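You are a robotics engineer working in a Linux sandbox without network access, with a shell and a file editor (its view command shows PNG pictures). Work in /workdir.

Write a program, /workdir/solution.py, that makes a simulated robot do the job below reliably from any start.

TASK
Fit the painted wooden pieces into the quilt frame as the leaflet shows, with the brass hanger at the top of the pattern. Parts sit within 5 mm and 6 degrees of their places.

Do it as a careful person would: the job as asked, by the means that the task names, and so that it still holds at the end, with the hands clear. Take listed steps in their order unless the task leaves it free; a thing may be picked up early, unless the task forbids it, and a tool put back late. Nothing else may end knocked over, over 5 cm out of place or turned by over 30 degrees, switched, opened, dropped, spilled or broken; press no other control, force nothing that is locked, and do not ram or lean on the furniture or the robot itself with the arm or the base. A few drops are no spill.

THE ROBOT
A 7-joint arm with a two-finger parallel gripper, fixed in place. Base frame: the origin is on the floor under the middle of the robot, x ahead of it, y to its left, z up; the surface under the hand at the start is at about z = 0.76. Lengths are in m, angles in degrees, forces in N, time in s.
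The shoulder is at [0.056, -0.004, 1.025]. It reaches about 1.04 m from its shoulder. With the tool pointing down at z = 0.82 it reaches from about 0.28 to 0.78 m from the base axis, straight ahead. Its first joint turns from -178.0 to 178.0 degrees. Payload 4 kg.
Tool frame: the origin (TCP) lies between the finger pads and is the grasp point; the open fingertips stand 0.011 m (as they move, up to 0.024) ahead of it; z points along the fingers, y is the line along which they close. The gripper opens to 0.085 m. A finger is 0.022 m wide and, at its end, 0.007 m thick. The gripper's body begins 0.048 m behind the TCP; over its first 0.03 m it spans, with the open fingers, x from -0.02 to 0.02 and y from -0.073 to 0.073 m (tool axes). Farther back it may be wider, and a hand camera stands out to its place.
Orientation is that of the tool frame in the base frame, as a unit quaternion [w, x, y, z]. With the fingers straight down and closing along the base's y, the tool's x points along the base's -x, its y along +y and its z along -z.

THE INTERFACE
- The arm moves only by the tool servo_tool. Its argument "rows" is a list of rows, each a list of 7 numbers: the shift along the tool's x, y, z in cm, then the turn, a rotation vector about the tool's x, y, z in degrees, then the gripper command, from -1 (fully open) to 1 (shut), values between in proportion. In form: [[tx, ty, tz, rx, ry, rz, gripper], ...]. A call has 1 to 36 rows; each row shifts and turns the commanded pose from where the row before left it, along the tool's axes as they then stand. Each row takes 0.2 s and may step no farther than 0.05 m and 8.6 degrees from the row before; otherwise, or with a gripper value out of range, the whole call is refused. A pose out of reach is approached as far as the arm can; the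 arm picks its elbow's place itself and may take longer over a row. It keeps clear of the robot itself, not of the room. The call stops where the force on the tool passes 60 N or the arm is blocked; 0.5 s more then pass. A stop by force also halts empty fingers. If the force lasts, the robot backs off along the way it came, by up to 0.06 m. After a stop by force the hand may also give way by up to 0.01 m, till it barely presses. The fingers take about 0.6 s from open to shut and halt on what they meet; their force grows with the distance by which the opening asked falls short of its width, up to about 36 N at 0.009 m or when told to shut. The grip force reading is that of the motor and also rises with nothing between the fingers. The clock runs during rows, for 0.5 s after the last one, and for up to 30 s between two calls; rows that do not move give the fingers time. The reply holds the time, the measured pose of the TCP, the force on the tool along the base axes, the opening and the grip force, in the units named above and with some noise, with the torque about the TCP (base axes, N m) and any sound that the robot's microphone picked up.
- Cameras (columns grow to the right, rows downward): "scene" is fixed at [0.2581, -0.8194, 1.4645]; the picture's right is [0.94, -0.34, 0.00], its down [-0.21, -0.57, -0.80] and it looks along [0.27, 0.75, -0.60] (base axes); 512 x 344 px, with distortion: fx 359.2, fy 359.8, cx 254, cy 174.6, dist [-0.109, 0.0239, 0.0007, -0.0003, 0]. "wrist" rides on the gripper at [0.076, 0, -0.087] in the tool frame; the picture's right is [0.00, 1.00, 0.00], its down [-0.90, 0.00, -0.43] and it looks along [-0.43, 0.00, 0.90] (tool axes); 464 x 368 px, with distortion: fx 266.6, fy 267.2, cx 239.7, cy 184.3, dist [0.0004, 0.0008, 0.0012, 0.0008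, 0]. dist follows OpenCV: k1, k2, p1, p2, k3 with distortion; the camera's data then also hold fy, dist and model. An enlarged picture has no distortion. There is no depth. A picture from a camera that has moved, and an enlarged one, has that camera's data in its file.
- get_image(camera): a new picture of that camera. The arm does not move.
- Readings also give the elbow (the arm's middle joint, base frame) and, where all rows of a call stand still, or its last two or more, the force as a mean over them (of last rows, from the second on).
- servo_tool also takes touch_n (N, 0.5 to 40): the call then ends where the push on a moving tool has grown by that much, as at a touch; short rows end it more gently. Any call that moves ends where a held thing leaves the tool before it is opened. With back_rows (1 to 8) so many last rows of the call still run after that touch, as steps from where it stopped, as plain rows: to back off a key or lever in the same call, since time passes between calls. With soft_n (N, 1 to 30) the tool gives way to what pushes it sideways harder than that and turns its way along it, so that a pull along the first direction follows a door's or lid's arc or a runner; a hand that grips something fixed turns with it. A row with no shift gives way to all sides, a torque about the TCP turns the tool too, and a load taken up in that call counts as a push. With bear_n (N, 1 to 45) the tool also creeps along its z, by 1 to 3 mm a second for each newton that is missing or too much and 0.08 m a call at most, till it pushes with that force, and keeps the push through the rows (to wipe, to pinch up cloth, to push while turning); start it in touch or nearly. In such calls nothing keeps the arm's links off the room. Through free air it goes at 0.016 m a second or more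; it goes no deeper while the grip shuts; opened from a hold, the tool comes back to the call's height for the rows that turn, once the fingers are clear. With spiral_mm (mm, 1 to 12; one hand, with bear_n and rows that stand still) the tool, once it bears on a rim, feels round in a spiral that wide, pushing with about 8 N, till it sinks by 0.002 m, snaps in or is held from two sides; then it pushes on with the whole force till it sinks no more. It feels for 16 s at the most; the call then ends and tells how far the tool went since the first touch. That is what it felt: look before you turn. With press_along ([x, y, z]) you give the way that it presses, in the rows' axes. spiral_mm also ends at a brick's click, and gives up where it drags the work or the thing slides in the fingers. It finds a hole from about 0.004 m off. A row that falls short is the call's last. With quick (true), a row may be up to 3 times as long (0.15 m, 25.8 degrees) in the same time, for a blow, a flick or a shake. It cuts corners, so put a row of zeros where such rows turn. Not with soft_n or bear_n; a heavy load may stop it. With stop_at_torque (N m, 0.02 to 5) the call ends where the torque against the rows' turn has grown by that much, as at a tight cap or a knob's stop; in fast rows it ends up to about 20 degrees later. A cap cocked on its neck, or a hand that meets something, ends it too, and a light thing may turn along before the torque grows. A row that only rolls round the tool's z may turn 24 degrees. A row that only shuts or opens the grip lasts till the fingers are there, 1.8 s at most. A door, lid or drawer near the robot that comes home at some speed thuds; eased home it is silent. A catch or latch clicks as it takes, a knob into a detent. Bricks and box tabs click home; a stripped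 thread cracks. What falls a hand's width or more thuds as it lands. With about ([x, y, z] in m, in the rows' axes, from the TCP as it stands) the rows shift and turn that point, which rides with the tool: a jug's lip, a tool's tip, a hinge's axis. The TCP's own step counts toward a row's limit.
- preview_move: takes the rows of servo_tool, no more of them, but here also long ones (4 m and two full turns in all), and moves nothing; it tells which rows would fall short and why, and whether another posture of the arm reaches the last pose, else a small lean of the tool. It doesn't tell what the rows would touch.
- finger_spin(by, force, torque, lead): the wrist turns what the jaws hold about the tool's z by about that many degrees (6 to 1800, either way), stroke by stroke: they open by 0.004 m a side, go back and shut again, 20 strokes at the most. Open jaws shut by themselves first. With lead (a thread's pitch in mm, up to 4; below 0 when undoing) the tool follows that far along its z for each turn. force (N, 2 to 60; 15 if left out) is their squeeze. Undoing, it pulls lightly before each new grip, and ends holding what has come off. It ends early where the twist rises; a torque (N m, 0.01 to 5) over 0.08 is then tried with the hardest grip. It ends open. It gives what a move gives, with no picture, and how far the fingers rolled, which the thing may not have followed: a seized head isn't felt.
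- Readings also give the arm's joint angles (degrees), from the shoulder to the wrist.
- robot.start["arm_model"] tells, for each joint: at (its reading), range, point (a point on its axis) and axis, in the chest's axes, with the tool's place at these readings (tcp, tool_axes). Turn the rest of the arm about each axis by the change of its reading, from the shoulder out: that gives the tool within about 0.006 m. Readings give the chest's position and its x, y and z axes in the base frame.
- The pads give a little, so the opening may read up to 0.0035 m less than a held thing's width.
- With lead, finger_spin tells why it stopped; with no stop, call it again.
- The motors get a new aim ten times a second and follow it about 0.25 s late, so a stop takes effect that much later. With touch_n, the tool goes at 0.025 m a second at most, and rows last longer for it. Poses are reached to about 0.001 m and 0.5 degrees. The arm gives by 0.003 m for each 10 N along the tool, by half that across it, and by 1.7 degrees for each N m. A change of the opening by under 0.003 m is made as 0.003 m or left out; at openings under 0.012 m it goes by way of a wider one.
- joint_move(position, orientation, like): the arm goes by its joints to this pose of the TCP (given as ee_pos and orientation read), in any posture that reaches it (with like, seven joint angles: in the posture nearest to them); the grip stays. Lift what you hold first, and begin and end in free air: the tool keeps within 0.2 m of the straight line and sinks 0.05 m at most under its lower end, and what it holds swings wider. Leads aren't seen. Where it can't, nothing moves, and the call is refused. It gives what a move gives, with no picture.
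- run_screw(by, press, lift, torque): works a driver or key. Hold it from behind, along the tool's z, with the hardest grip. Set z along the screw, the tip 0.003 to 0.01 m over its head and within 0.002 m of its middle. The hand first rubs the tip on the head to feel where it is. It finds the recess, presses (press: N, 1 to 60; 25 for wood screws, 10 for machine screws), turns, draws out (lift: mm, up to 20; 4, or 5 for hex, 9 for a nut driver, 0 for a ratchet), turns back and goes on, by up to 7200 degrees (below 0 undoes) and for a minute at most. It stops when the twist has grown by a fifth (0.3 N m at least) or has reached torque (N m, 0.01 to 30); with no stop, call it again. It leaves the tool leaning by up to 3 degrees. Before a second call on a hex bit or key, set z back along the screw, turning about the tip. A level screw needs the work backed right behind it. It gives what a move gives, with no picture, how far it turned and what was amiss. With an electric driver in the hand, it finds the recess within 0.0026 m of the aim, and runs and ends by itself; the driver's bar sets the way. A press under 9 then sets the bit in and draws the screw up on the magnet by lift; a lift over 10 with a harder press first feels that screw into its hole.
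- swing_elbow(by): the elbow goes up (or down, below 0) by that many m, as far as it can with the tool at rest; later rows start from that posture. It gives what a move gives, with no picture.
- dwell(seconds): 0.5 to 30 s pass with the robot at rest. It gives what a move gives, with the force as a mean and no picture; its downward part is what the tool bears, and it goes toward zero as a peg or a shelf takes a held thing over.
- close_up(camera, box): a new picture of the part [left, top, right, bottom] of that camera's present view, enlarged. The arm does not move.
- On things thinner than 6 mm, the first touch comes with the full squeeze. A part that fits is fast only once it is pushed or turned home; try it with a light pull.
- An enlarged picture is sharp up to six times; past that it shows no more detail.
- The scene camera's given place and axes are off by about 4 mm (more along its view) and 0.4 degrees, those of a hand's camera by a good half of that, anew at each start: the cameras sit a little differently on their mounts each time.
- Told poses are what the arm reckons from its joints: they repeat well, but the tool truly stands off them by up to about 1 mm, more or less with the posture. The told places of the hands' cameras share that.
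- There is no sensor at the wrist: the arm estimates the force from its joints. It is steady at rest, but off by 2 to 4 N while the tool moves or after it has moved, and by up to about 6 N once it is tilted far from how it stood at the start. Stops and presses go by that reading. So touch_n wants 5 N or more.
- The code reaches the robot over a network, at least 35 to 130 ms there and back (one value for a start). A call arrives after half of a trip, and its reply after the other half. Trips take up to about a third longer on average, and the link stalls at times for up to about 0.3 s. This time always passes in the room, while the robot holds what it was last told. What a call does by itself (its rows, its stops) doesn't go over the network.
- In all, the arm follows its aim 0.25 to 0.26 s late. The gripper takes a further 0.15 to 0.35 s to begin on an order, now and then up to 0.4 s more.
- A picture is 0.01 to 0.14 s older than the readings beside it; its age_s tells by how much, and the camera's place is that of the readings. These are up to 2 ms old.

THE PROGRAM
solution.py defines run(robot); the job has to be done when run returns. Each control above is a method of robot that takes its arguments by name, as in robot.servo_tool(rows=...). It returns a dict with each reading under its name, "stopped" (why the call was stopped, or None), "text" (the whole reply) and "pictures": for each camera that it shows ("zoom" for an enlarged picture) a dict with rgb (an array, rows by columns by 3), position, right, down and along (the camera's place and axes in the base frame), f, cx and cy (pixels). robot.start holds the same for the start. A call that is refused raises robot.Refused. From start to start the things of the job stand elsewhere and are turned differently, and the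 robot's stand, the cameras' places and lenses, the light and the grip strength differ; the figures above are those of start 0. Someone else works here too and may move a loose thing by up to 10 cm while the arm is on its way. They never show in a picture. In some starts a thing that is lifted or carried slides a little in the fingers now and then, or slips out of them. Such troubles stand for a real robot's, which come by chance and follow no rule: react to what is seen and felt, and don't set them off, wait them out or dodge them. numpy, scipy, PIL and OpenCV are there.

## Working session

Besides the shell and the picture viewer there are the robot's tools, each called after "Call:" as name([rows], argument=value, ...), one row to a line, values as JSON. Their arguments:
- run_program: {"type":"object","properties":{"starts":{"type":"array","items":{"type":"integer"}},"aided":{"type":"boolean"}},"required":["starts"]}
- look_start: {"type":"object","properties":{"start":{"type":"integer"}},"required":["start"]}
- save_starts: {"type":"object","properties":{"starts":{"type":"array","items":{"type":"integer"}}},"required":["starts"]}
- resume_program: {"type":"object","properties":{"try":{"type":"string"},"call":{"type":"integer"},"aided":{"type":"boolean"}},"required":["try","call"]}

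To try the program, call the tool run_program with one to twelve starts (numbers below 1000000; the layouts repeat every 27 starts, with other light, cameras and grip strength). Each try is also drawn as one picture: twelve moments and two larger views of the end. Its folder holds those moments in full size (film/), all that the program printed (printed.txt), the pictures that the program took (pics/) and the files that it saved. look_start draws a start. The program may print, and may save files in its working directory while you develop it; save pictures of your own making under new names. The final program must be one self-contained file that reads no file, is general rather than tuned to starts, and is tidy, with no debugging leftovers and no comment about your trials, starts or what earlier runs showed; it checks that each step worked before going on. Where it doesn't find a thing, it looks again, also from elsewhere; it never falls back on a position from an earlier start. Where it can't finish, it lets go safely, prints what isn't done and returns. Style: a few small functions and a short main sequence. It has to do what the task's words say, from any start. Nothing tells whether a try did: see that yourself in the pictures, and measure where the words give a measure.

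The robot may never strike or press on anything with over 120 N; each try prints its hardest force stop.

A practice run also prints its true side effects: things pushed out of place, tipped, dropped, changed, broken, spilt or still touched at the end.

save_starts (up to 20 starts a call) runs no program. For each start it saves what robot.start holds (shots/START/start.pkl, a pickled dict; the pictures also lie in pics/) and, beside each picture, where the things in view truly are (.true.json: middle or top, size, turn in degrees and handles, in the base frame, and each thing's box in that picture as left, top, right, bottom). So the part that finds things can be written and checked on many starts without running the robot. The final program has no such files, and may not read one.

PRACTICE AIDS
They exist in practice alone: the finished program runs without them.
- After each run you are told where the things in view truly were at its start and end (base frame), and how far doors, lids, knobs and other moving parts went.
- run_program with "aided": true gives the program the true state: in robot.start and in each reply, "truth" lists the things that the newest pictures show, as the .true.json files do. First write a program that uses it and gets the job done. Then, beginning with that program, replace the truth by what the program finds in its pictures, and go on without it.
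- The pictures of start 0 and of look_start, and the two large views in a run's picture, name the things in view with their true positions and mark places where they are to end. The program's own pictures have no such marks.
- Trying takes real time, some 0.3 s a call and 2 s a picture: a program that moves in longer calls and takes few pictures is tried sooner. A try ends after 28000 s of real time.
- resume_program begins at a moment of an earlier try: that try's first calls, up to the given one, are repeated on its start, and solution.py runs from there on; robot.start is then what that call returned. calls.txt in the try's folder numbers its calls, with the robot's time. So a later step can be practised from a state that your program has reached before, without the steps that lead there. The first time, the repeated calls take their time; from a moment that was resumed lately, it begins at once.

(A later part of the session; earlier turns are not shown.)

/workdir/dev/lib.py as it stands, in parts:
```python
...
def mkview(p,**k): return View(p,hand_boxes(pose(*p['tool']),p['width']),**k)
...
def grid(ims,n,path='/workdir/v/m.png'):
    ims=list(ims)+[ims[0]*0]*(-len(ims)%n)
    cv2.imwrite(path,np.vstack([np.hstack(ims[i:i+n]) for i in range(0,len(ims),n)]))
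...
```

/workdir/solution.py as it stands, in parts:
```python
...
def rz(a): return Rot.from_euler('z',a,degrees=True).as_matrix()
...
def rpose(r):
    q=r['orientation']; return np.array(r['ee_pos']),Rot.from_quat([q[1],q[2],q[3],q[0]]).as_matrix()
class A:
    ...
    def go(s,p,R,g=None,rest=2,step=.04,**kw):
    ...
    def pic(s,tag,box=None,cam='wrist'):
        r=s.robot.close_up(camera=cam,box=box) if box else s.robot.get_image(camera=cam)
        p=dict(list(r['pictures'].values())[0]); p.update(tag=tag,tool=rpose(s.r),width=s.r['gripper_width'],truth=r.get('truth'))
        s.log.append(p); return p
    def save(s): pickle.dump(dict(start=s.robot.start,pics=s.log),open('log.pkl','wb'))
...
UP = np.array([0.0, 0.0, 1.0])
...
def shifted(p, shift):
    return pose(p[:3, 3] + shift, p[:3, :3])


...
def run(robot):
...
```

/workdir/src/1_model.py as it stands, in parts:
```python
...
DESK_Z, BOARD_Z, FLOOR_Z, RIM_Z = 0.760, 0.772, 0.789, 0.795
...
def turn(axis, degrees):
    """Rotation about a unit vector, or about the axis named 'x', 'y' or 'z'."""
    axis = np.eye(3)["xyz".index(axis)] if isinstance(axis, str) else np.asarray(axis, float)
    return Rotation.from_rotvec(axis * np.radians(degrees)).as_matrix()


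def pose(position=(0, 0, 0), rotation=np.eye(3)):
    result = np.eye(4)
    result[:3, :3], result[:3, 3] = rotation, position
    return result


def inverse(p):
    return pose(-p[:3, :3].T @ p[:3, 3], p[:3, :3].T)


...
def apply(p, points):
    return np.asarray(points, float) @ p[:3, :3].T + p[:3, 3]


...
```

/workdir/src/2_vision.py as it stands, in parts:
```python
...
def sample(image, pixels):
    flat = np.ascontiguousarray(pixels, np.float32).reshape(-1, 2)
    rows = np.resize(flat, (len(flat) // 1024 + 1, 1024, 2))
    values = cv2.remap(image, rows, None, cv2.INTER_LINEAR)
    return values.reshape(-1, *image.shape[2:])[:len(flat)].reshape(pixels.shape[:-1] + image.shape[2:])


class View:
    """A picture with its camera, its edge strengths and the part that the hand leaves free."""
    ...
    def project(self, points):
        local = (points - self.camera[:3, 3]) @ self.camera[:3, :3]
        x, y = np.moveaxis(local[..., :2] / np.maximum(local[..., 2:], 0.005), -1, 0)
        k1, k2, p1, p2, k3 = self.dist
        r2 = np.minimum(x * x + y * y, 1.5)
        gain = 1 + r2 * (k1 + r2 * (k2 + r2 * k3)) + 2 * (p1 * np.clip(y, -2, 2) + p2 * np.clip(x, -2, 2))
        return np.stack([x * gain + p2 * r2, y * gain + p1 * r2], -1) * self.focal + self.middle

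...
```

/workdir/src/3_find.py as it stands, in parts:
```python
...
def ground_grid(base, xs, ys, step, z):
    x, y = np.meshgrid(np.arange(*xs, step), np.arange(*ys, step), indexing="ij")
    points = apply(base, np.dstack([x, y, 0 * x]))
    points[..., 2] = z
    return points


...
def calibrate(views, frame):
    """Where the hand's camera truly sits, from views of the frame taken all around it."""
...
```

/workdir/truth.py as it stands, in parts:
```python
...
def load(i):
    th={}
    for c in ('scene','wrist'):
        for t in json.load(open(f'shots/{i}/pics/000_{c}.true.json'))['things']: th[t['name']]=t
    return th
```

```bash
cd /workdir && cat solution.py | head -150; cat dev/lib.py dev/data.py dev/t_find.py truth.py
```

```text
import numpy as np, cv2, pickle
from scipy.spatial.transform import Rotation as Rot
D=np.diag([-1.,1,-1])
def rz(a): return Rot.from_euler('z',a,degrees=True).as_matrix()
def ry(a): return Rot.from_euler('y',a,degrees=True).as_matrix()
def rx(a): return Rot.from_euler('x',a,degrees=True).as_matrix()
def rpose(r):
    q=r['orientation']; return np.array(r['ee_pos']),Rot.from_quat([q[1],q[2],q[3],q[0]]).as_matrix()
class A:
    def __init__(s,robot): s.robot=robot; s.r=robot.start; s.g=-1; s.log=[]
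    def go(s,p,R,g=None,rest=2,step=.04,**kw):
        if g is not None: s.g=g
        p=np.array(p,float); p0,R0=rpose(s.r)
        rv=Rot.from_matrix(R0.T@R).as_rotvec()
        n=int(max(np.linalg.norm(p-p0)/step,np.degrees(np.linalg.norm(rv))/8))+1
        rows=[]
        for i in range(n):
            Ri=R0@Rot.from_rotvec(rv*i/n).as_matrix()
            rows.append([*(Ri.T@(p-p0)/n*100),*np.degrees(rv/n),s.g])
        rows+=[[0,0,0,0,0,0,s.g]]*rest
        for k in range(0,len(rows),36): s.r=s.robot.servo_tool(rows=rows[k:k+36],**kw)
        r=s.r; p1,R1=rpose(r)
        if 0: print('go',np.round(p,4),'err',np.round((p1-p)*1e3,1),np.round(np.degrees(Rot.from_matrix(R1@R.T).as_rotvec()),2),'F',r['force'],'w',r['gripper_width'],r['gripper_force'],r['joint angles'],r['stopped'],r['time_s'])
        return r
    def pic(s,tag,box=None,cam='wrist'):
        r=s.robot.close_up(camera=cam,box=box) if box else s.robot.get_image(camera=cam)
        p=dict(list(r['pictures'].values())[0]); p.update(tag=tag,tool=rpose(s.r),width=s.r['gripper_width'],truth=r.get('truth'))
        s.log.append(p); return p
    def save(s): pickle.dump(dict(start=s.robot.start,pics=s.log),open('log.pkl','wb'))
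"""Fit the painted wooden pieces into the quilt frame, step by step as the leaflet shows."""
import itertools
from collections import namedtuple

import cv2
import numpy as np
from scipy.spatial.transform import Rotation

# ---------------------------------------------------------------- the job and the hand

CELL = 0.026
DESK_Z, BOARD_Z, FLOOR_Z, RIM_Z = 0.760, 0.772, 0.789, 0.795
BOARD_HALF = np.array([0.15, 0.385, 0.006])
FRAME_HALF, TRAY_HALF = 0.111, 0.092

# The leaflet's steps: colour, length in cells, height, middle in cells (toward the hanger,
# to the left) and the side of the frame that the piece is laid against.
TOP, LEFT, BOTTOM, RIGHT = (1, 0), (0, 1), (-1, 0), (0, -1)
LEAFLET = [
    ("long brown strip", "brown", 7, 0.014, (0, 3), LEFT),
    ("short brown strip", "brown", 6, 0.014, (-3, -0.5), BOTTOM),
    ("long cream strip", "cream", 6, 0.014, (0.5, -3), RIGHT),
    ("short cream strip", "cream", 5, 0.014, (3, 0), TOP),
    ("long blue strip", "blue", 5, 0.021, (0, 2), LEFT),
    ("short blue strip", "blue", 4, 0.021, (-2, -0.5), BOTTOM),
    ("long orange strip", "orange", 4, 0.021, (0.5, -2), RIGHT),
    ("short orange strip", "orange", 3, 0.021, (2, 0), TOP),
    ("long teal strip", "teal", 3, 0.031, (0, 1), LEFT),
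    ("short teal strip", "teal", 2, 0.031, (-1, -0.5), BOTTOM),
    ("long yellow strip", "yellow", 2, 0.031, (0.5, -1), RIGHT),
    ("short yellow strip", "yellow", 1, 0.031, (1, 0), TOP),
    ("red center block", "red", 1, 0.040, (0, 0), LEFT),
]

UP = np.array([0.0, 0.0, 1.0])
DOWN = np.diag([-1.0, 1.0, -1.0])
SIGNS = np.array(list(itertools.product((-1, 1), repeat=3)), float)
Box = namedtuple("Box", "pose half")


def turn(axis, degrees):
    """Rotation about a unit vector, or about the axis named 'x', 'y' or 'z'."""
    axis = np.eye(3)["xyz".index(axis)] if isinstance(axis, str) else np.asarray(axis, float)
    return Rotation.from_rotvec(axis * np.radians(degrees)).as_matrix()


def pose(position=(0, 0, 0), rotation=np.eye(3)):
    result = np.eye(4)
    result[:3, :3], result[:3, 3] = rotation, position
    return result


def inverse(p):
    return pose(-p[:3, :3].T @ p[:3, 3], p[:3, :3].T)


def shifted(p, shift):
    return pose(p[:3, 3] + shift, p[:3, :3])


def apply(p, points):
    return np.asarray(points, float) @ p[:3, :3].T + p[:3, 3]


def heading(vector):
    return np.degrees(np.arctan2(vector[1], vector[0]))


def wrap(degrees, period=360):
    return (degrees + period / 2) % period - period / 2


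def rotation_vector(rotation):
    return Rotation.from_matrix(rotation).as_rotvec()


def corners(box):
    return apply(box.pose, SIGNS * box.half)


def span(base, xs, ys, zs):
    """The box that covers these ranges of the axes of the pose `base`."""
    ranges = np.array([xs, ys, zs], float)
    return Box(base @ pose(ranges.mean(1)), abs(ranges[:, 1] - ranges[:, 0]) / 2)


def gaps(first, second):
    """Clearance between each box of one list and each of another; below 0 where they overlap."""
    pa, ha = (np.array(x)[:, None] for x in zip(*first))
    pb, hb = (np.array(x)[None] for x in zip(*second))
    ra, rb = np.broadcast_arrays(pa[..., :3, :3].swapaxes(-1, -2), pb[..., :3, :3].swapaxes(-1, -2))
    crossed = np.cross(ra[..., :, None, :], rb[..., None, :, :]).reshape(*ra.shape[:2], 9, 3)
    length = np.linalg.norm(crossed, axis=-1, keepdims=True)
    axes = np.concatenate([ra, rb, np.where(length > 1e-3, crossed / (length + 1e-12), UP)], 2)
    apart = abs(axes @ (pb[..., :3, 3:] - pa[..., :3, 3:]))
    for r, h in ((ra, ha), (rb, hb)):
        apart = apart - abs(axes @ r.swapaxes(-1, -2)) @ h[..., None]
    return apart.max((-1, -2))


def tip_ahead(opening):
    """How far the fingertips stand ahead of the TCP: they swing on 57 mm links."""
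    return 0.0242 - 0.057 + np.sqrt(0.057 ** 2 - (opening / 2 - 0.0055) ** 2)


def hand_boxes(tool, opening):
    """The hand's bulk: the two fingertips first, then links, body, camera and wrist."""
    tip, y = tip_ahead(opening), opening / 2
    finger = [((-0.011, 0.011), (y, y + 0.0075), (tip - 0.021, tip)),
              ((-0.011, 0.011), (y, y + 0.014), (tip - 0.036, tip - 0.021)),
              ((-0.014, 0.014), (y, y + 0.032), (-0.075, tip - 0.036)),
              ((-0.020, 0.020), (y, y / 2 + 0.052), (-0.075, tip - 0.056))]
    body = [((-0.020, 0.020), (-0.073, 0.073), (-0.100, -0.052)),
            ((-0.040, 0.040), (-0.040, 0.040), (-0.130, -0.075)),
            ((-0.066, 0.000), (-0.020, 0.020), (-0.135, -0.080)),
            ((0.060, 0.105), (-0.020, 0.020), (-0.135, -0.078)),
            ((0.000, 0.090), (-0.050, 0.050), (-0.200, -0.130)),
            ((-0.048, 0.048), (-0.048, 0.048), (-0.360, -0.130))]
    boxes = [span(tool, xs, side * np.array(ys), zs) for xs, ys, zs in finger for side in (1, -1)]
    return boxes + [span(tool, *ranges) for ranges in body]

import sys,glob,time
sys.path.insert(0,'/workdir/dev')
from data import logs,pickle
for _f in sorted(glob.glob('/workdir/src/[1-8]*.py')): exec(compile(open(_f).read(),_f,'exec'))
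def mkview(p,**k): return View(p,hand_boxes(pose(*p['tool']),p['width']),**k)
def draw(v,boxes,k=2,cols=None):
    im=cv2.resize(v.rgb[...,::-1],None,fx=k,fy=k,interpolation=cv2.INTER_CUBIC)
    for n,b in enumerate(boxes):
        e=box_edges(b.half,.004); to=apply(inverse(b.pose),v.camera[:3,3])-e.points
        vis=((to*e.face1).sum(1)>0)|((to*e.face2).sum(1)>0)
        for u in (v.project(apply(b.pose,e.points[vis]))+.5)*k-.5:
            if abs(u).max()<5000: cv2.circle(im,tuple(np.round(u).astype(int).tolist()),1,(0,255,0) if cols is None else cols[n],-1)
    return im
def grid(ims,n,path='/workdir/v/m.png'):
    ims=list(ims)+[ims[0]*0]*(-len(ims)%n)
    cv2.imwrite(path,np.vstack([np.hstack(ims[i:i+n]) for i in range(0,len(ims),n)]))
np.set_printoptions(precision=2,suppress=True,linewidth=170)
import numpy as np, pickle, glob, sys
sys.path.insert(0,'/workdir/dev')
from b0 import project
def logs(pat='runs/008*/log.pkl'):
    for f in sorted(glob.glob(pat)):
        L=pickle.load(open(f,'rb')); th={}
        for p in L['pics']:
            for t in p['truth'] or []: th.setdefault(t['name'],t)
        yield f,L['start'],L['pics'],th
from lib import *
def describe(P,half):
    R=P[:3,:3]; lev,tilt=levelled(R); t=np.degrees(np.arccos(min(1,abs(R[2,2]))))
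    return t
def cmp(p,P,t):
    if P is None: return 'NONE',True
    d=(P[:3,3]-t['centre'])*1e3; tl=describe(P,p.half); tt=min(t['tilt'],180-t['tilt'])
    dy=wrap(heading(P[:3,0])-t['yaw'],90 if p.half[0]<.015 else 180)
    bad=abs(d).max()>4 or abs(tl-tt)>7 or (abs(dy)>5 and abs(P[2,0])<.7)
    return f"d{d.round(1)} yaw{dy:.0f} tilt {tl:.0f}/{tt}",bad
if __name__=='__main__':
  ims=[]
  for f,s,L,th in logs():
    t0=time.time()
    board=spot_board(View(s['pictures']['scene']))
    V=[mkview(p) for p in L if p['tag']=='survey']
    board=fit_board(V,board); b=th['grey project board']
    sc=Scene(board); sc.frame,fs=spot_frame(V,board); fr=th['quilt frame']
    print(f,'board',(board[:2,3]-b['centre'][:2])*1e3,round(heading(board[:,0])-b['yaw']-90,1),'frame',(apply(sc.frame,[.017,0,0])[:2]-fr['centre'][:2])*1e3,round(heading(sc.frame[:,0])-fr['yaw']-90,1),round(fs,2),np.array([brass_beyond(V,sc.frame@pose(rotation=turn('z',a))) for a in (0,90,180,270)]))
    area=ground_grid(board,(-.36,.3),(-.58,.58),.003,.78); S=[]
    for p in sc.pieces:
        P,score=search_piece(V,p,sc,area); p.pose=P; S.append(score)
        txt,bad=cmp(p,P,th[p.name])
        if bad: print('   survey',p.name,round(score,2),txt)
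    print('   scores',np.array(S),round(time.time()-t0,1))
    for p in sc.pieces:
        W=[mkview(q) for q in L if q['tag']==p.name]
        if not W or p.pose is None: continue
        P,score=fit_piece(W,p,[p.pose]+guesses(p,p.pose[:3,3],heading(p.pose[:,0]),sc.support(p.pose[:3,3])),sc)
        txt,bad=cmp(p,P,th[p.name])
        if bad or len(sys.argv)>1: print('   close',p.name,round(score,2),txt,'BAD'*int(bad))
import json,pickle,numpy as np
def load(i):
    th={}
    for c in ('scene','wrist'):
        for t in json.load(open(f'shots/{i}/pics/000_{c}.true.json'))['things']: th[t['name']]=t
    return th
```

```bash
cd /workdir && sed -n '/^def run/,$p' solution.py; ls runs/009_start0 runs/009_start0/pics; cat runs/009_start0/printed.txt | head -20; cat dev/t_frame.py
```

```text
def run(robot):
    out=open('out.txt','w')
    def P(*a): print(*a,file=out,flush=True)
    np.set_printoptions(precision=2,suppress=True,linewidth=170)
    a=A(robot); F=np.array([.607,.1665,0]); Rf=rz(-5)
    def view(tag,box=None):
        p=a.pic(tag,box); return View(p,hand_boxes(pose(*p['tool']),p['width']))
    a.go(F+[0,0,1],Rf@rz(-90)@D)
    a.r=robot.swing_elbow(by=.3); P(a.r['joint angles'])
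    V=[]
    for w in (-90,-180,-270,-180):
        a.go(F+[0,0,.96],Rf@rz(w)@D); P(a.r['joint angles'])
        if len(V)<3: V.append(view('frame'))
    mount,frame=calibrate(V,pose(F+[0,0,FLOOR_Z],Rf)); P('mount',mount[:3,3]*1e3,frame[:3,3]*1e3,heading(frame[:,0]))
    Rf=frame[:3,:3]; R=Rf@rz(180)@D
    # tracking test
    a.go(F+[0,0,.87],R); c0=rpose(a.r); cmd=np.zeros(3)
    for d in [(.3,0,0)]*4+[(-.3,0,0)]*5+[(0,.3,0)]*4+[(0,-.3,0)]*4+[(0,0,-10),(0,0,-10),(0,0,-2),(0,0,-2),(0,0,0),(0,0,24),(0,0,-24),(2,0,0),(-2,0,0),(0,2,0),(0,-2,0)]:
        cmd+=d; r=a.r=robot.servo_tool(rows=[[*(R.T@d/10),0,0,0,-1]]); p,Rm=rpose(r)
        P(d,(p-c0[0])*1e3-cmd,np.degrees(Rot.from_matrix(Rm@c0[1].T).as_rotvec()))
    # brown
    S=np.array([.594,.318,0]); a.go(S+[0,0,.93],R,.1); v=view('b'); v.camera=v.told@mount
    half=np.array([.091,.013,.007]); T,sc,_=fit([v],box_edges(half),[pose(S+[0,0,.779],Rf)],FLAT,(6,4,3,2,2),colour='brown'); T=T[0]; P(T[:3,3]*1e3,heading(T[:,0]),sc)
    G=pose([0,0,.007-.0065+.024],rz(180)@D)
    def goT(T,**k):
        r=a.go(T[:3,3],T[:3,:3],**k); p,Rm=rpose(r); P('go',(p-T[:3,3])*1e3,np.degrees(Rot.from_matrix(Rm@T[:3,:3].T).as_rotvec()),r['force'],r['gripper_width'],r['gripper_force'],r['stopped'])
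    goT(shifted(T@G,UP*.03)); goT(T@G,step=.01); goT(T@G); goT(T@G,g=1,rest=5); view('grip'); goT(shifted(T@G,UP*.06),step=.02)
    goal=frame@pose([0,.072,.007])
    goT(shifted(goal@G,UP*.05)); goT(shifted(goal@G,UP*.011),step=.02); goT(shifted(goal@G,UP*.011)); view('hover'); view('hover',[140,0,340,160])
    goT(shifted(goal@G,UP*.0003),step=.002,rest=0,touch_n=6); view('down'); view('down',[140,0,340,160])
    goal=frame@pose([0,.081,.0075]); goT(goal@G,step=.001); view('push'); view('push',[140,0,340,160])
    goT(goal@G,g=.2,rest=5); goT(shifted(goal@G,UP*.06),step=.02,g=.2)
    for x in (.092,-.092):
        cam=apply(frame,[x,.079,0]); a.go([cam[0],cam[1],.87]-Rf@[.075,0,0],R,-1,rest=3); view('end'); view('end',[190,17,290,97])
    a.go([.5,-.2,.90],R); a.go([.42,-.25,.90],rz(90-18)@D,.39)
    u,v=View(robot.start['pictures']['scene']).project(np.array([.42,-.25,.94]))
    a.pic('side',[int(u)-55,int(v)-45,int(u)+55,int(v)+40],'scene')
    a.go([.42,-.25,.90],rz(0-18)@D,.39); a.pic('side',[int(u)-55,int(v)-45,int(u)+55,int(v)+40],'scene')
    a.save()
runs/009_start0:
calls.txt
film
film.png
log.pkl
out.txt
pics
printed.txt
solution.py

runs/009_start0/pics:
000_scene.json
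000_scene.png
000_wrist.json
000_wrist.png
005_wrist.json
005_wrist.png
007_wrist.json
007_wrist.png
010_wrist.json
010_wrist.png
047_wrist.json
047_wrist.png
053_wrist.json
053_wrist.png
059_wrist.json
059_wrist.png
060_zoom.json
060_zoom.png
062_wrist.json
062_wrist.png
063_zoom.json
063_zoom.png
066_wrist.json
066_wrist.png
067_zoom.json
067_zoom.png
072_wrist.json
072_wrist.png
073_zoom.json
073_zoom.png
075_wrist.json
075_wrist.png
076_zoom.json
076_zoom.png
080_zoom.json
080_zoom.png
083_zoom.json
083_zoom.png
from lib import *
E0=frame_edges()
for f,s,L,th in list(logs('runs/007*/log.pkl'))+list(logs()):
    V=[mkview(p) for p in L if p['tag']=='frame']
    t=th['quilt frame'];R=turn('z',t['yaw']+90);F0=pose(np.array([*t['centre'][:2],FLOOR_Z])-R[:,0]*.017,R);F=F0.copy()
    M=np.eye(4);x=np.zeros(12)
    # params: frame x,y,yaw ; mount 6 ; offsets of the 3 edge kinds
    for reach in (8,6,4,3,2,2,2):
        A=[];b=[];W=[]
        kind=E0.line%3; outv=np.where((kind==0)[:,None],E0.face2,-E0.face2)
        E=E0._replace(points=E0.points+outv*x[9+kind][:,None])
        for v in V:
            v.camera=v.told@M
            h,n,P,g,o,c,w=match_edges(v,E,F[None],reach,crease=0,blockers=frame_boxes(F)[1:] and ())
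            Rc=v.camera[:3,:3]
            A.append(np.c_[g[:,:2],np.cross(P-F[:3,3],g)[:,2],-g@Rc,-np.cross(P-v.camera[:3,3],g)@Rc,np.eye(3)[kind[n]]*(g*(outv[n]@F[:3,:3].T)).sum(1)[:,None]]);b.append(o);W.append(w*c)
        A,b,W=map(np.concatenate,(A,b,W));W=W/(1+(b/(.3*reach))**2)
        pr=np.diag(1/np.array([1,1,1]+[.002]*3+[.003]*3+[.002]*3)**2)*4
        d=np.linalg.solve(A.T@(A*W[:,None])+pr,A.T@(W*b)-pr@x);x+=d
        F=pose(F[:3,3]+[d[0],d[1],0],turn('z',np.degrees(d[2]))@F[:3,:3]);M=pose(x[3:6],Rotation.from_rotvec(x[6:9]).as_matrix())
    print(f[5:16],'dF',x[:2]*1e3,np.degrees(x[2]).round(2),'mount',x[3:6]*1e3,np.degrees(x[6:9]),'edges',x[9:]*1e3,'rms',np.sqrt((W*b*b).sum()/W.sum()).round(2),len(b),W.sum().round())
    if '007' in f: grid([draw(V[i],frame_boxes(F)[1:],4)[:700,500:1400] for i in (4,6)],2)
```

```bash
cd /workdir && python3 -c "
import pickle,numpy as np
L=pickle.load(open('runs/009_start0/log.pkl','rb'))
for i,p in enumerate(L['pics']):
    t={x['name']:x for x in p['truth'] or []}
    print(i,p['tag'],p['rgb'].shape,np.round(p['tool'][0],4),p['width'],round(p['f'],1),[ (k,t[k]['centre'],t[k]['yaw']) for k in t if k in('quilt frame','long brown strip')])
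print(L['pics'][0]['truth'][0])
"
```

```text
0 frame (368, 464, 3) [0.6066 0.1667 0.9599] 0.0853 266.6 [('long brown strip', [0.594, 0.318, 0.779], -5.0), ('quilt frame', [0.624, 0.165, 0.783], -95.0)]
1 frame (368, 464, 3) [0.607  0.1665 0.9596] 0.0853 266.6 [('long brown strip', [0.594, 0.318, 0.779], -5.0), ('quilt frame', [0.624, 0.165, 0.783], -95.0)]
2 frame (368, 464, 3) [0.6071 0.1667 0.9602] 0.0853 266.6 [('long brown strip', [0.594, 0.318, 0.779], -5.0), ('quilt frame', [0.624, 0.165, 0.783], -95.0)]
3 b (368, 464, 3) [0.594  0.3182 0.9293] 0.0389 266.6 [('long brown strip', [0.594, 0.318, 0.779], -5.0), ('quilt frame', [0.624, 0.165, 0.783], -95.0)]
4 grip (368, 464, 3) [0.5948 0.3184 0.8038] 0.0257 266.6 [('long brown strip', [0.595, 0.319, 0.779], -5.0), ('quilt frame', [0.624, 0.165, 0.783], -95.0)]
5 hover (368, 464, 3) [0.6138 0.2377 0.8316] 0.0257 266.6 [('long brown strip', [0.614, 0.238, 0.807], -5.0), ('quilt frame', [0.624, 0.165, 0.783], -95.0)]
6 hover (374, 464, 3) [0.6138 0.2377 0.8316] 0.0257 617.9 [('long brown strip', [0.614, 0.238, 0.807], -5.0), ('quilt frame', [0.624, 0.165, 0.783], -95.0)]
7 down (368, 464, 3) [0.6134 0.2378 0.8206] 0.0257 266.6 [('long brown strip', [0.614, 0.238, 0.796], -5.0), ('quilt frame', [0.624, 0.165, 0.783], -95.0)]
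8 down (374, 464, 3) [0.6134 0.2378 0.8206] 0.0257 617.9 [('long brown strip', [0.614, 0.238, 0.796], -5.0), ('quilt frame', [0.624, 0.165, 0.783], -95.0)]
9 push (368, 464, 3) [0.6141 0.2441 0.8207] 0.0257 266.6 [('long brown strip', [0.615, 0.244, 0.796], -5.0), ('quilt frame', [0.624, 0.165, 0.783], -95.0)]
10 push (374, 464, 3) [0.6141 0.2441 0.8207] 0.0257 617.9 [('long brown strip', [0.615, 0.244, 0.796], -5.0), ('quilt frame', [0.624, 0.165, 0.783], -95.0)]
11 end (368, 464, 3) [0.6304 0.2431 0.8701] 0.0853 266.6 [('long brown strip', [0.614, 0.245, 0.796], -5.0), ('quilt frame', [0.625, 0.165, 0.783], -95.0)]
12 end (374, 464, 3) [0.6304 0.2431 0.8701] 0.0853 1235.2 [('long brown strip', [0.614, 0.245, 0.796], -5.0), ('quilt frame', [0.625, 0.165, 0.783], -95.0)]
13 end (368, 464, 3) [0.4479 0.2583 0.8695] 0.0853 266.6 [('long brown strip', [0.614, 0.245, 0.796], -5.0), ('quilt frame', [0.625, 0.165, 0.783], -95.0)]
14 end (374, 464, 3) [0.4479 0.2583 0.8695] 0.0853 1235.2 [('long brown strip', [0.614, 0.245, 0.796], -5.0), ('quilt frame', [0.625, 0.165, 0.783], -95.0)]
15 side (346, 512, 3) [ 0.4206 -0.249   0.9007] 0.0257 1452.0 [('long brown strip', [0.614, 0.245, 0.796], -5.0)]
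16 side (346, 512, 3) [ 0.4198 -0.2506  0.8994] 0.0257 1452.0 [('long brown strip', [0.614, 0.245, 0.796], -5.0)]
{'name': 'red center block', 'centre': [0.694, -0.437, 0.773], 'size': [0.026, 0.026, 0.04], 'yaw': -9.0, 'tilt': 90, 'foot_top_z': [0.76, 0.786]}
```

```bash
cd /workdir && python3 -c "
import pickle,numpy as np,cv2
L=pickle.load(open('runs/009_start0/log.pkl','rb'))['pics']
def f(i): return cv2.resize(L[i]['rgb'][...,::-1],(696,552),interpolation=cv2.INTER_CUBIC)
cv2.imwrite('v/m.png',np.vstack([np.hstack([f(i) for i in r]) for r in ((5,6),(12,14))]))
cv2.imwrite('v/n.png',np.vstack([np.hstack([f(i) for i in r]) for r in ((9,10),(15,16))]))
"
```

```text
(no output)
```

View /workdir/v/m.png

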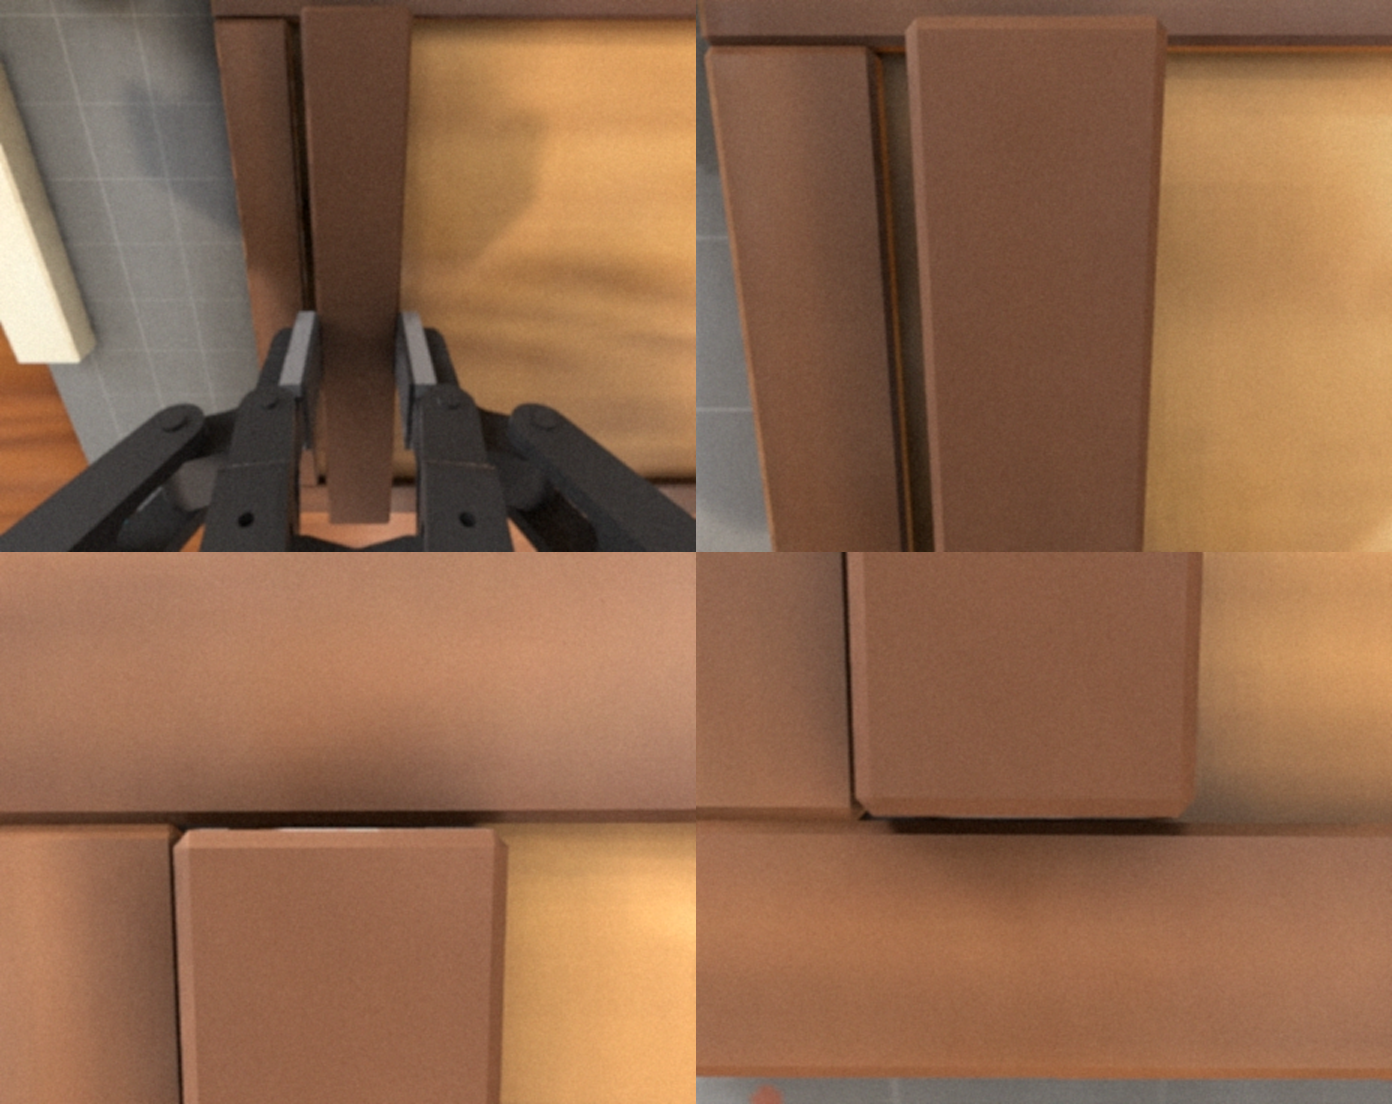

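View /workdir/v/n.png

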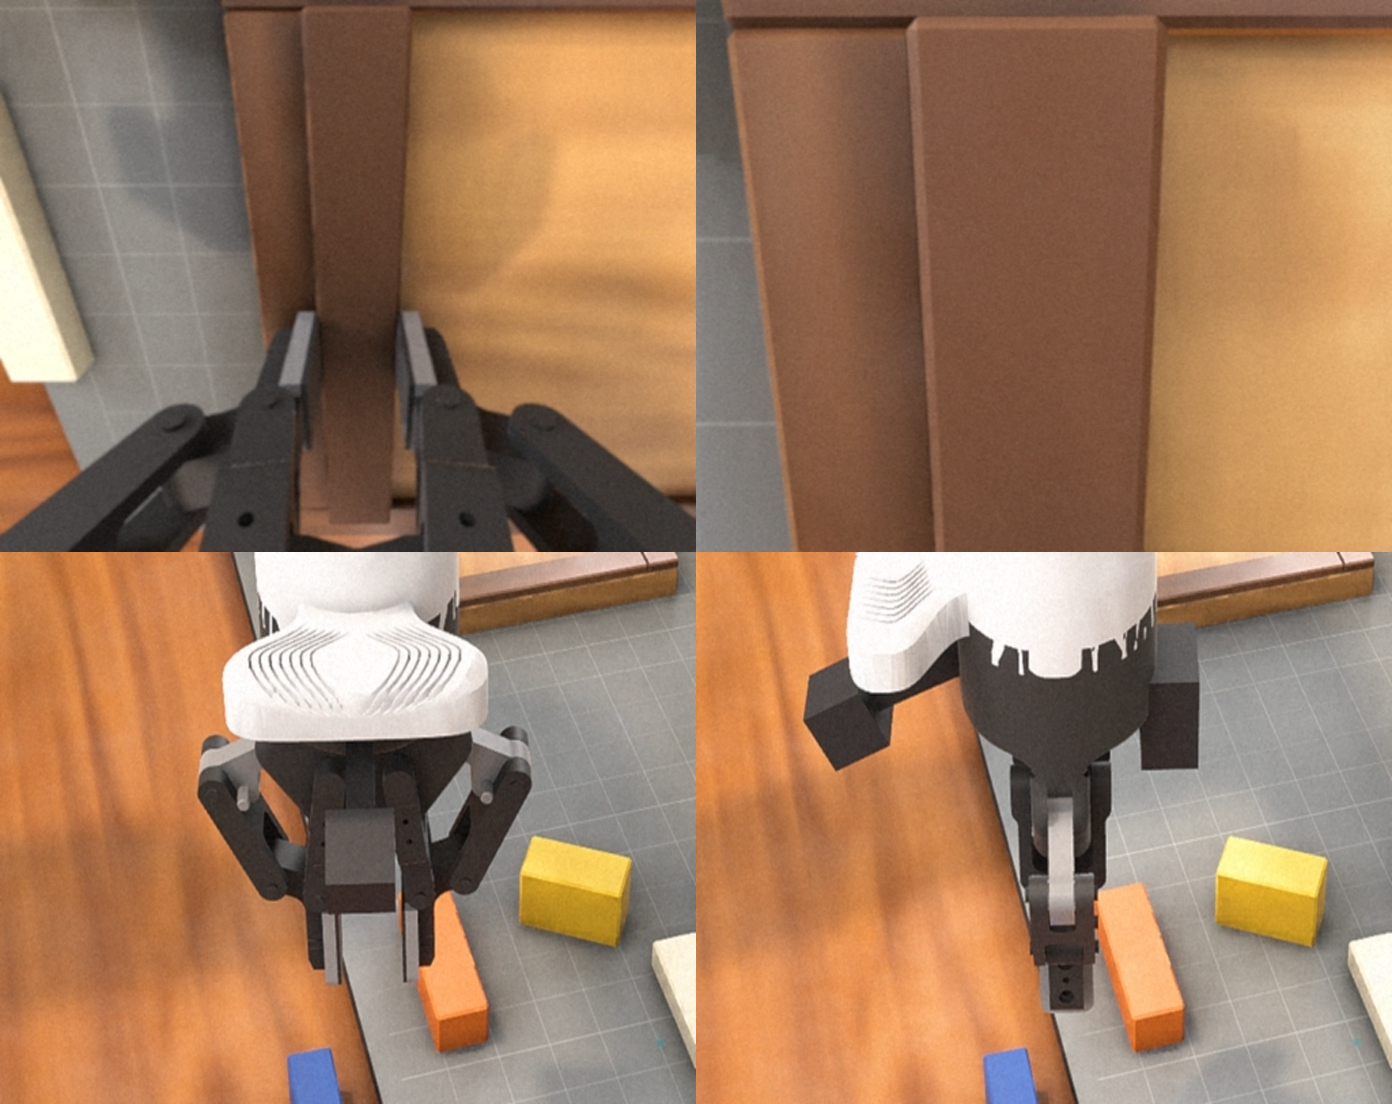

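```bash
cd /workdir && cat > dev/t_gap.py <<'E'
from lib import *
L=pickle.load(open('/workdir/runs/009_start0/log.pkl','rb'))['pics']
V=[mkview(p) for p in L[:3]]
mount,frame=calibrate(V,pose([.607,.1665,FLOOR_Z],turn('z',-5)))
print(mount,frame)
ims=[]
for i,x0 in ((12,.092),(14,-.092)):
    v=View(L[i],mount=mount); print(apply(inverse(frame),v.camera[:3,3])*1e3)
    for z in (.794,.802):
        pts=ground_grid(frame,(x0-.008,x0+.008),(.058,.098),.00004,z)
        im=sample(v.rgb,v.project(pts))[::-1,::-1,::-1].copy()
        for k in range(17): cv2.line(im,(0,k*25),(25,k*25),(0,255,0),1); cv2.putText(im,'%.0f'%((x0+.008)*1e3-k),(28,k*25+4),0,.4,(0,255,0))
        for k in range(0,40,2): cv2.line(im,(k*25,0),(k*25,15),(0,255,0),1); cv2.putText(im,'%.0f'%(98-k),(k*25-8,28),0,.4,(0,255,0))
        ims.append(im[:400,:1000])
grid(ims,1)
print([ (t['name'],t['size']) for t in L[0]['truth']])
E
cd dev && python3 t_gap.py
```

```text
[[ 1.  0.  0.  0.]
 [-0.  1. -0.  0.]
 [-0.  0.  1. -0.]
 [ 0.  0.  0.  1.]] [[ 1.    0.08  0.    0.61]
 [-0.08  1.    0.    0.17]
 [ 0.    0.    1.    0.79]
 [ 0.    0.    0.    1.  ]]
[ 91.98  77.52 169.79]
[-91.77  78.78 169.8 ]
[('red center block', [0.026, 0.026, 0.04]), ('short yellow strip', [0.026, 0.026, 0.031]), ('long yellow strip', [0.052, 0.026, 0.031]), ('short teal strip', [0.052, 0.026, 0.031]), ('long teal strip', [0.078, 0.026, 0.031]), ('short orange strip', [0.078, 0.026, 0.021]), ('long orange strip', [0.104, 0.026, 0.021]), ('short blue strip', [0.104, 0.026, 0.021]), ('long blue strip', [0.13, 0.026, 0.021]), ('short cream strip', [0.13, 0.026, 0.014]), ('long cream strip', [0.156, 0.026, 0.014]), ('short brown strip', [0.156, 0.026, 0.014]), ('long brown strip', [0.182, 0.026, 0.014]), ('quilt frame', [0.222, 0.256, 0.023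]), ('grey project board', [0.77, 0.3, 0.012]), ('leaflet', [0.42, 0.193, 0.265])]
```

View /workdir/v/m.png

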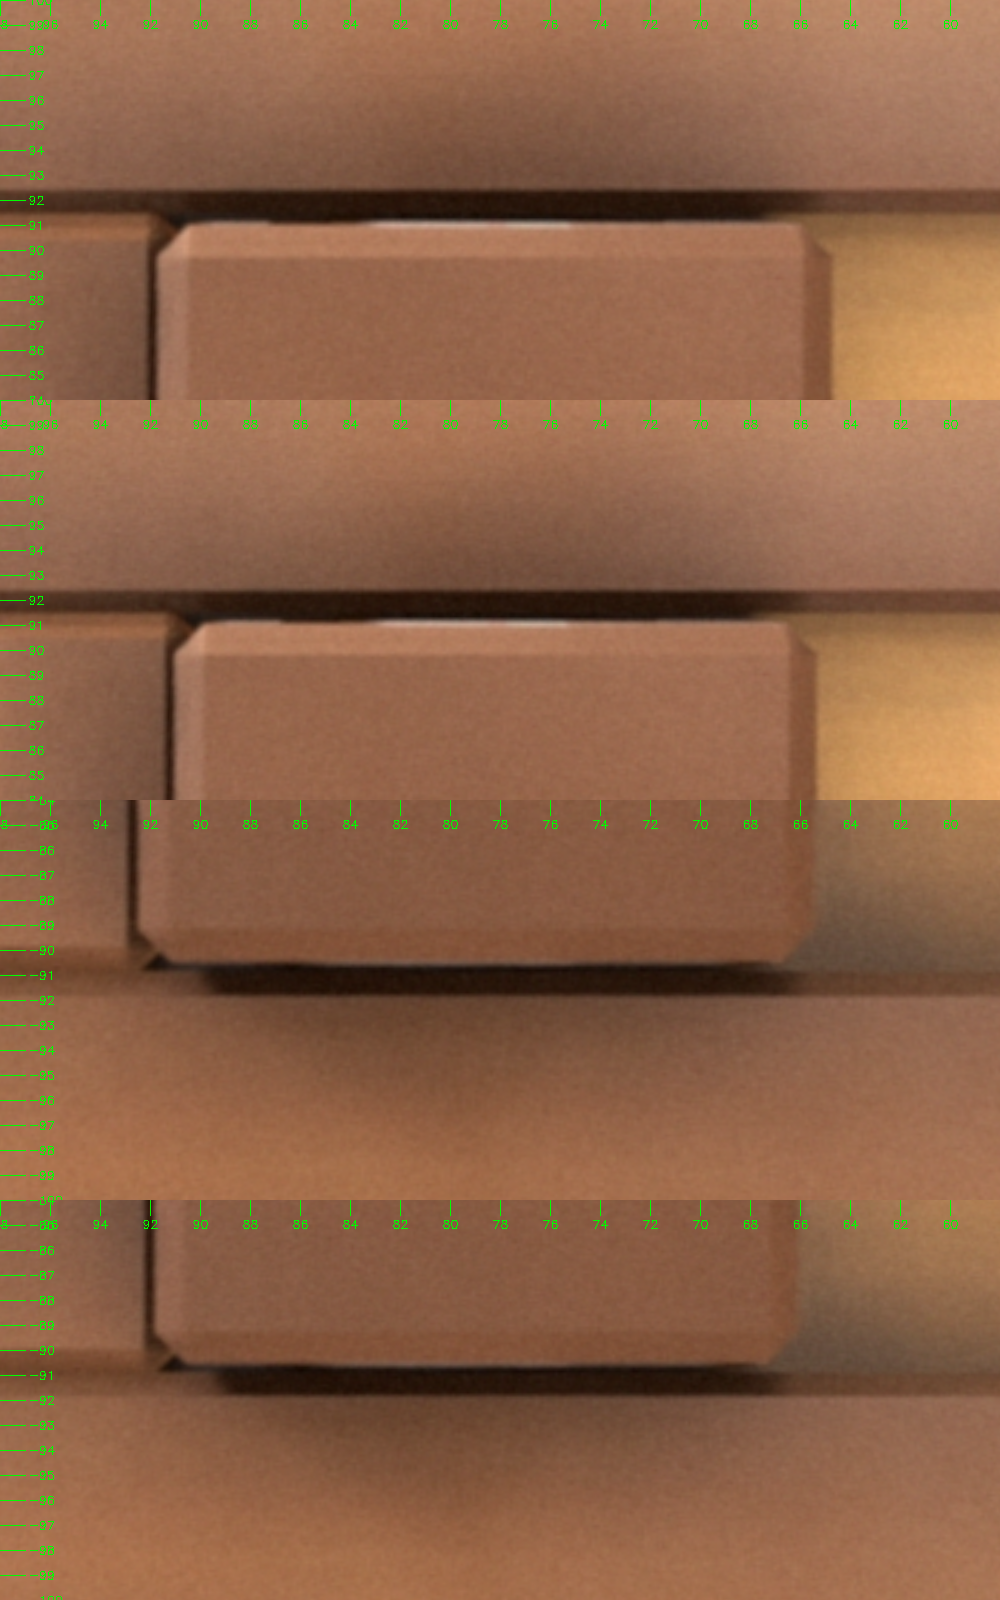

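```bash
cd /workdir
sed -n 52,70p runs/009_start0/calls.txt | cut -c1-150
python3 - <<'E'
s=open('solution.py').read()
s=s[:s.index('def run(robot)')]+'''def run(robot):
    out=open('out.txt','w')
    def P(*a): print(*a,file=out,flush=True)
    np.set_printoptions(precision=2,suppress=True,linewidth=170)
    a=A(robot); a.g=1
    mount=pose([.0009,.00074,-.00163])
    frame=pose([.60763,.16614,.789],rz(-4.79)); G=pose([0,0,.007-.0065+.024],rz(180)@D)
    def goT(T,say=True,**k):
        r=a.go(T[:3,3],T[:3,:3],**k); p,Rm=rpose(r)
        if say: P('  go',(p-T[:3,3])*1e3@frame[:3,:3],np.degrees(Rot.from_matrix(Rm@T[:3,:3].T).as_rotvec()),r['force'],r['torque'],r['gripper_width'],r['stopped'])
        return r
    def tr():
        p=a.pic('x'); P('   ',[(t['centre'],t['yaw'],t.get('tilt'),t['foot_top_z']) for t in p['truth'] if t['name'] in('quilt frame','long brown strip')])
    for dx in (1,-1,1.5,-1.5,2,-2,2.5,-2.5,3.5):
        P('offset',dx)
        goal=frame@pose([dx*1e-3,.072,.007])
        goT(shifted(goal@G,UP*.011),step=.02); 
        for z in (.005,.003,.0):
            goT(shifted(goal@G,UP*z),step=.002,rest=2)
        tr()
        goT(shifted(goal@G,UP*.011),step=.005,say=False); tr()
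    a.save()
'''
open('solution.py','w').write(s)
E
```

```text
52 56.9 s servo_tool
53 57.0 s get_image
54 57.1 s close_up
55 60.1 s servo_tool
56 60.1 s get_image
57 60.2 s close_up
58 62.0 s servo_tool
59 63.8 s servo_tool
60 65.7 s servo_tool
61 65.7 s get_image
62 65.8 s close_up
63 68.0 s servo_tool
64 68.1 s get_image
65 68.2 s close_up
66 71.6 s servo_tool
67 75.2 s servo_tool
68 75.3 s close_up
69 78.7 s servo_tool
70 78.7 s close_up
```

Call:
resume_program(try="009_start0", call=58, aided=true)

```text
start 0: the program ran to its end; ended at 130 s after 63 calls; force stops 0; side effects: quilt brown7 is still touched; picture: runs/010_start0/film.png
truly, at the start (base frame, m): red center block middle [0.694, -0.437, 0.773], turned -9.0 degrees; short yellow strip middle [0.734, 0.306, 0.787], turned -5.0 degrees; long yellow strip middle [0.557, -0.154, 0.787], turned 143.0 degrees; short teal strip middle [0.444, 0.404, 0.775], turned -76.0 degrees; long teal strip middle [0.643, -0.328, 0.787], turned -90.0 degrees; short orange strip middle [0.48, -0.168, 0.782], turned -95.0 degrees; long orange strip middle [0.454, -0.375, 0.782], turned -131.0 degrees; short blue strip middle [0.398, -0.245, 0.773], turned 83.0 degrees; long blue strip middle [0.652, -0.207, 0.782], turned -95.0 degrees; short cream strip middle [0.589, -0.259, 0.779], turned -95.0 degrees; long cream strip middle [0.674, 0.362, 0.779], turned -5.0 degrees; short brown strip middle [0.705, -0.222, 0.779], turned -95.0 degrees; long brown strip middle [0.594, 0.318, 0.779], turned -5.0 degrees; grey project board middle [0.601, -0.004, 0.766], turned -95.0 degrees; quilt frame middle [0.624, 0.165, 0.783], turned -95.0 degrees
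truly, at the end (base frame, m): red center block middle [0.694, -0.437, 0.773], turned -9.0 degrees; short yellow strip middle [0.734, 0.306, 0.787], turned -5.0 degrees; long yellow strip middle [0.557, -0.154, 0.787], turned 143.0 degrees; short teal strip middle [0.444, 0.404, 0.775], turned -76.0 degrees; long teal strip middle [0.644, -0.328, 0.787], turned -90.0 degrees; short orange strip middle [0.481, -0.168, 0.782], turned -95.0 degrees; long orange strip middle [0.454, -0.374, 0.782], turned -131.0 degrees; short blue strip middle [0.398, -0.245, 0.773], turned 83.0 degrees; long blue strip middle [0.652, -0.207, 0.782], turned -95.0 degrees; short cream strip middle [0.589, -0.259, 0.779], turned -95.0 degrees; long cream strip middle [0.674, 0.362, 0.779], turned -5.0 degrees; short brown strip middle [0.705, -0.221, 0.779], turned -95.0 degrees; long brown strip middle [0.615, 0.238, 0.796], turned -7.0 degrees; quilt frame middle [0.626, 0.166, 0.783], turned -95.0 degrees; grey project board middle [0.601, -0.004, 0.766], turned -95.0 degrees; leaflet middle [0.892, 0.112, 0.893], turned -92.0 degrees
```

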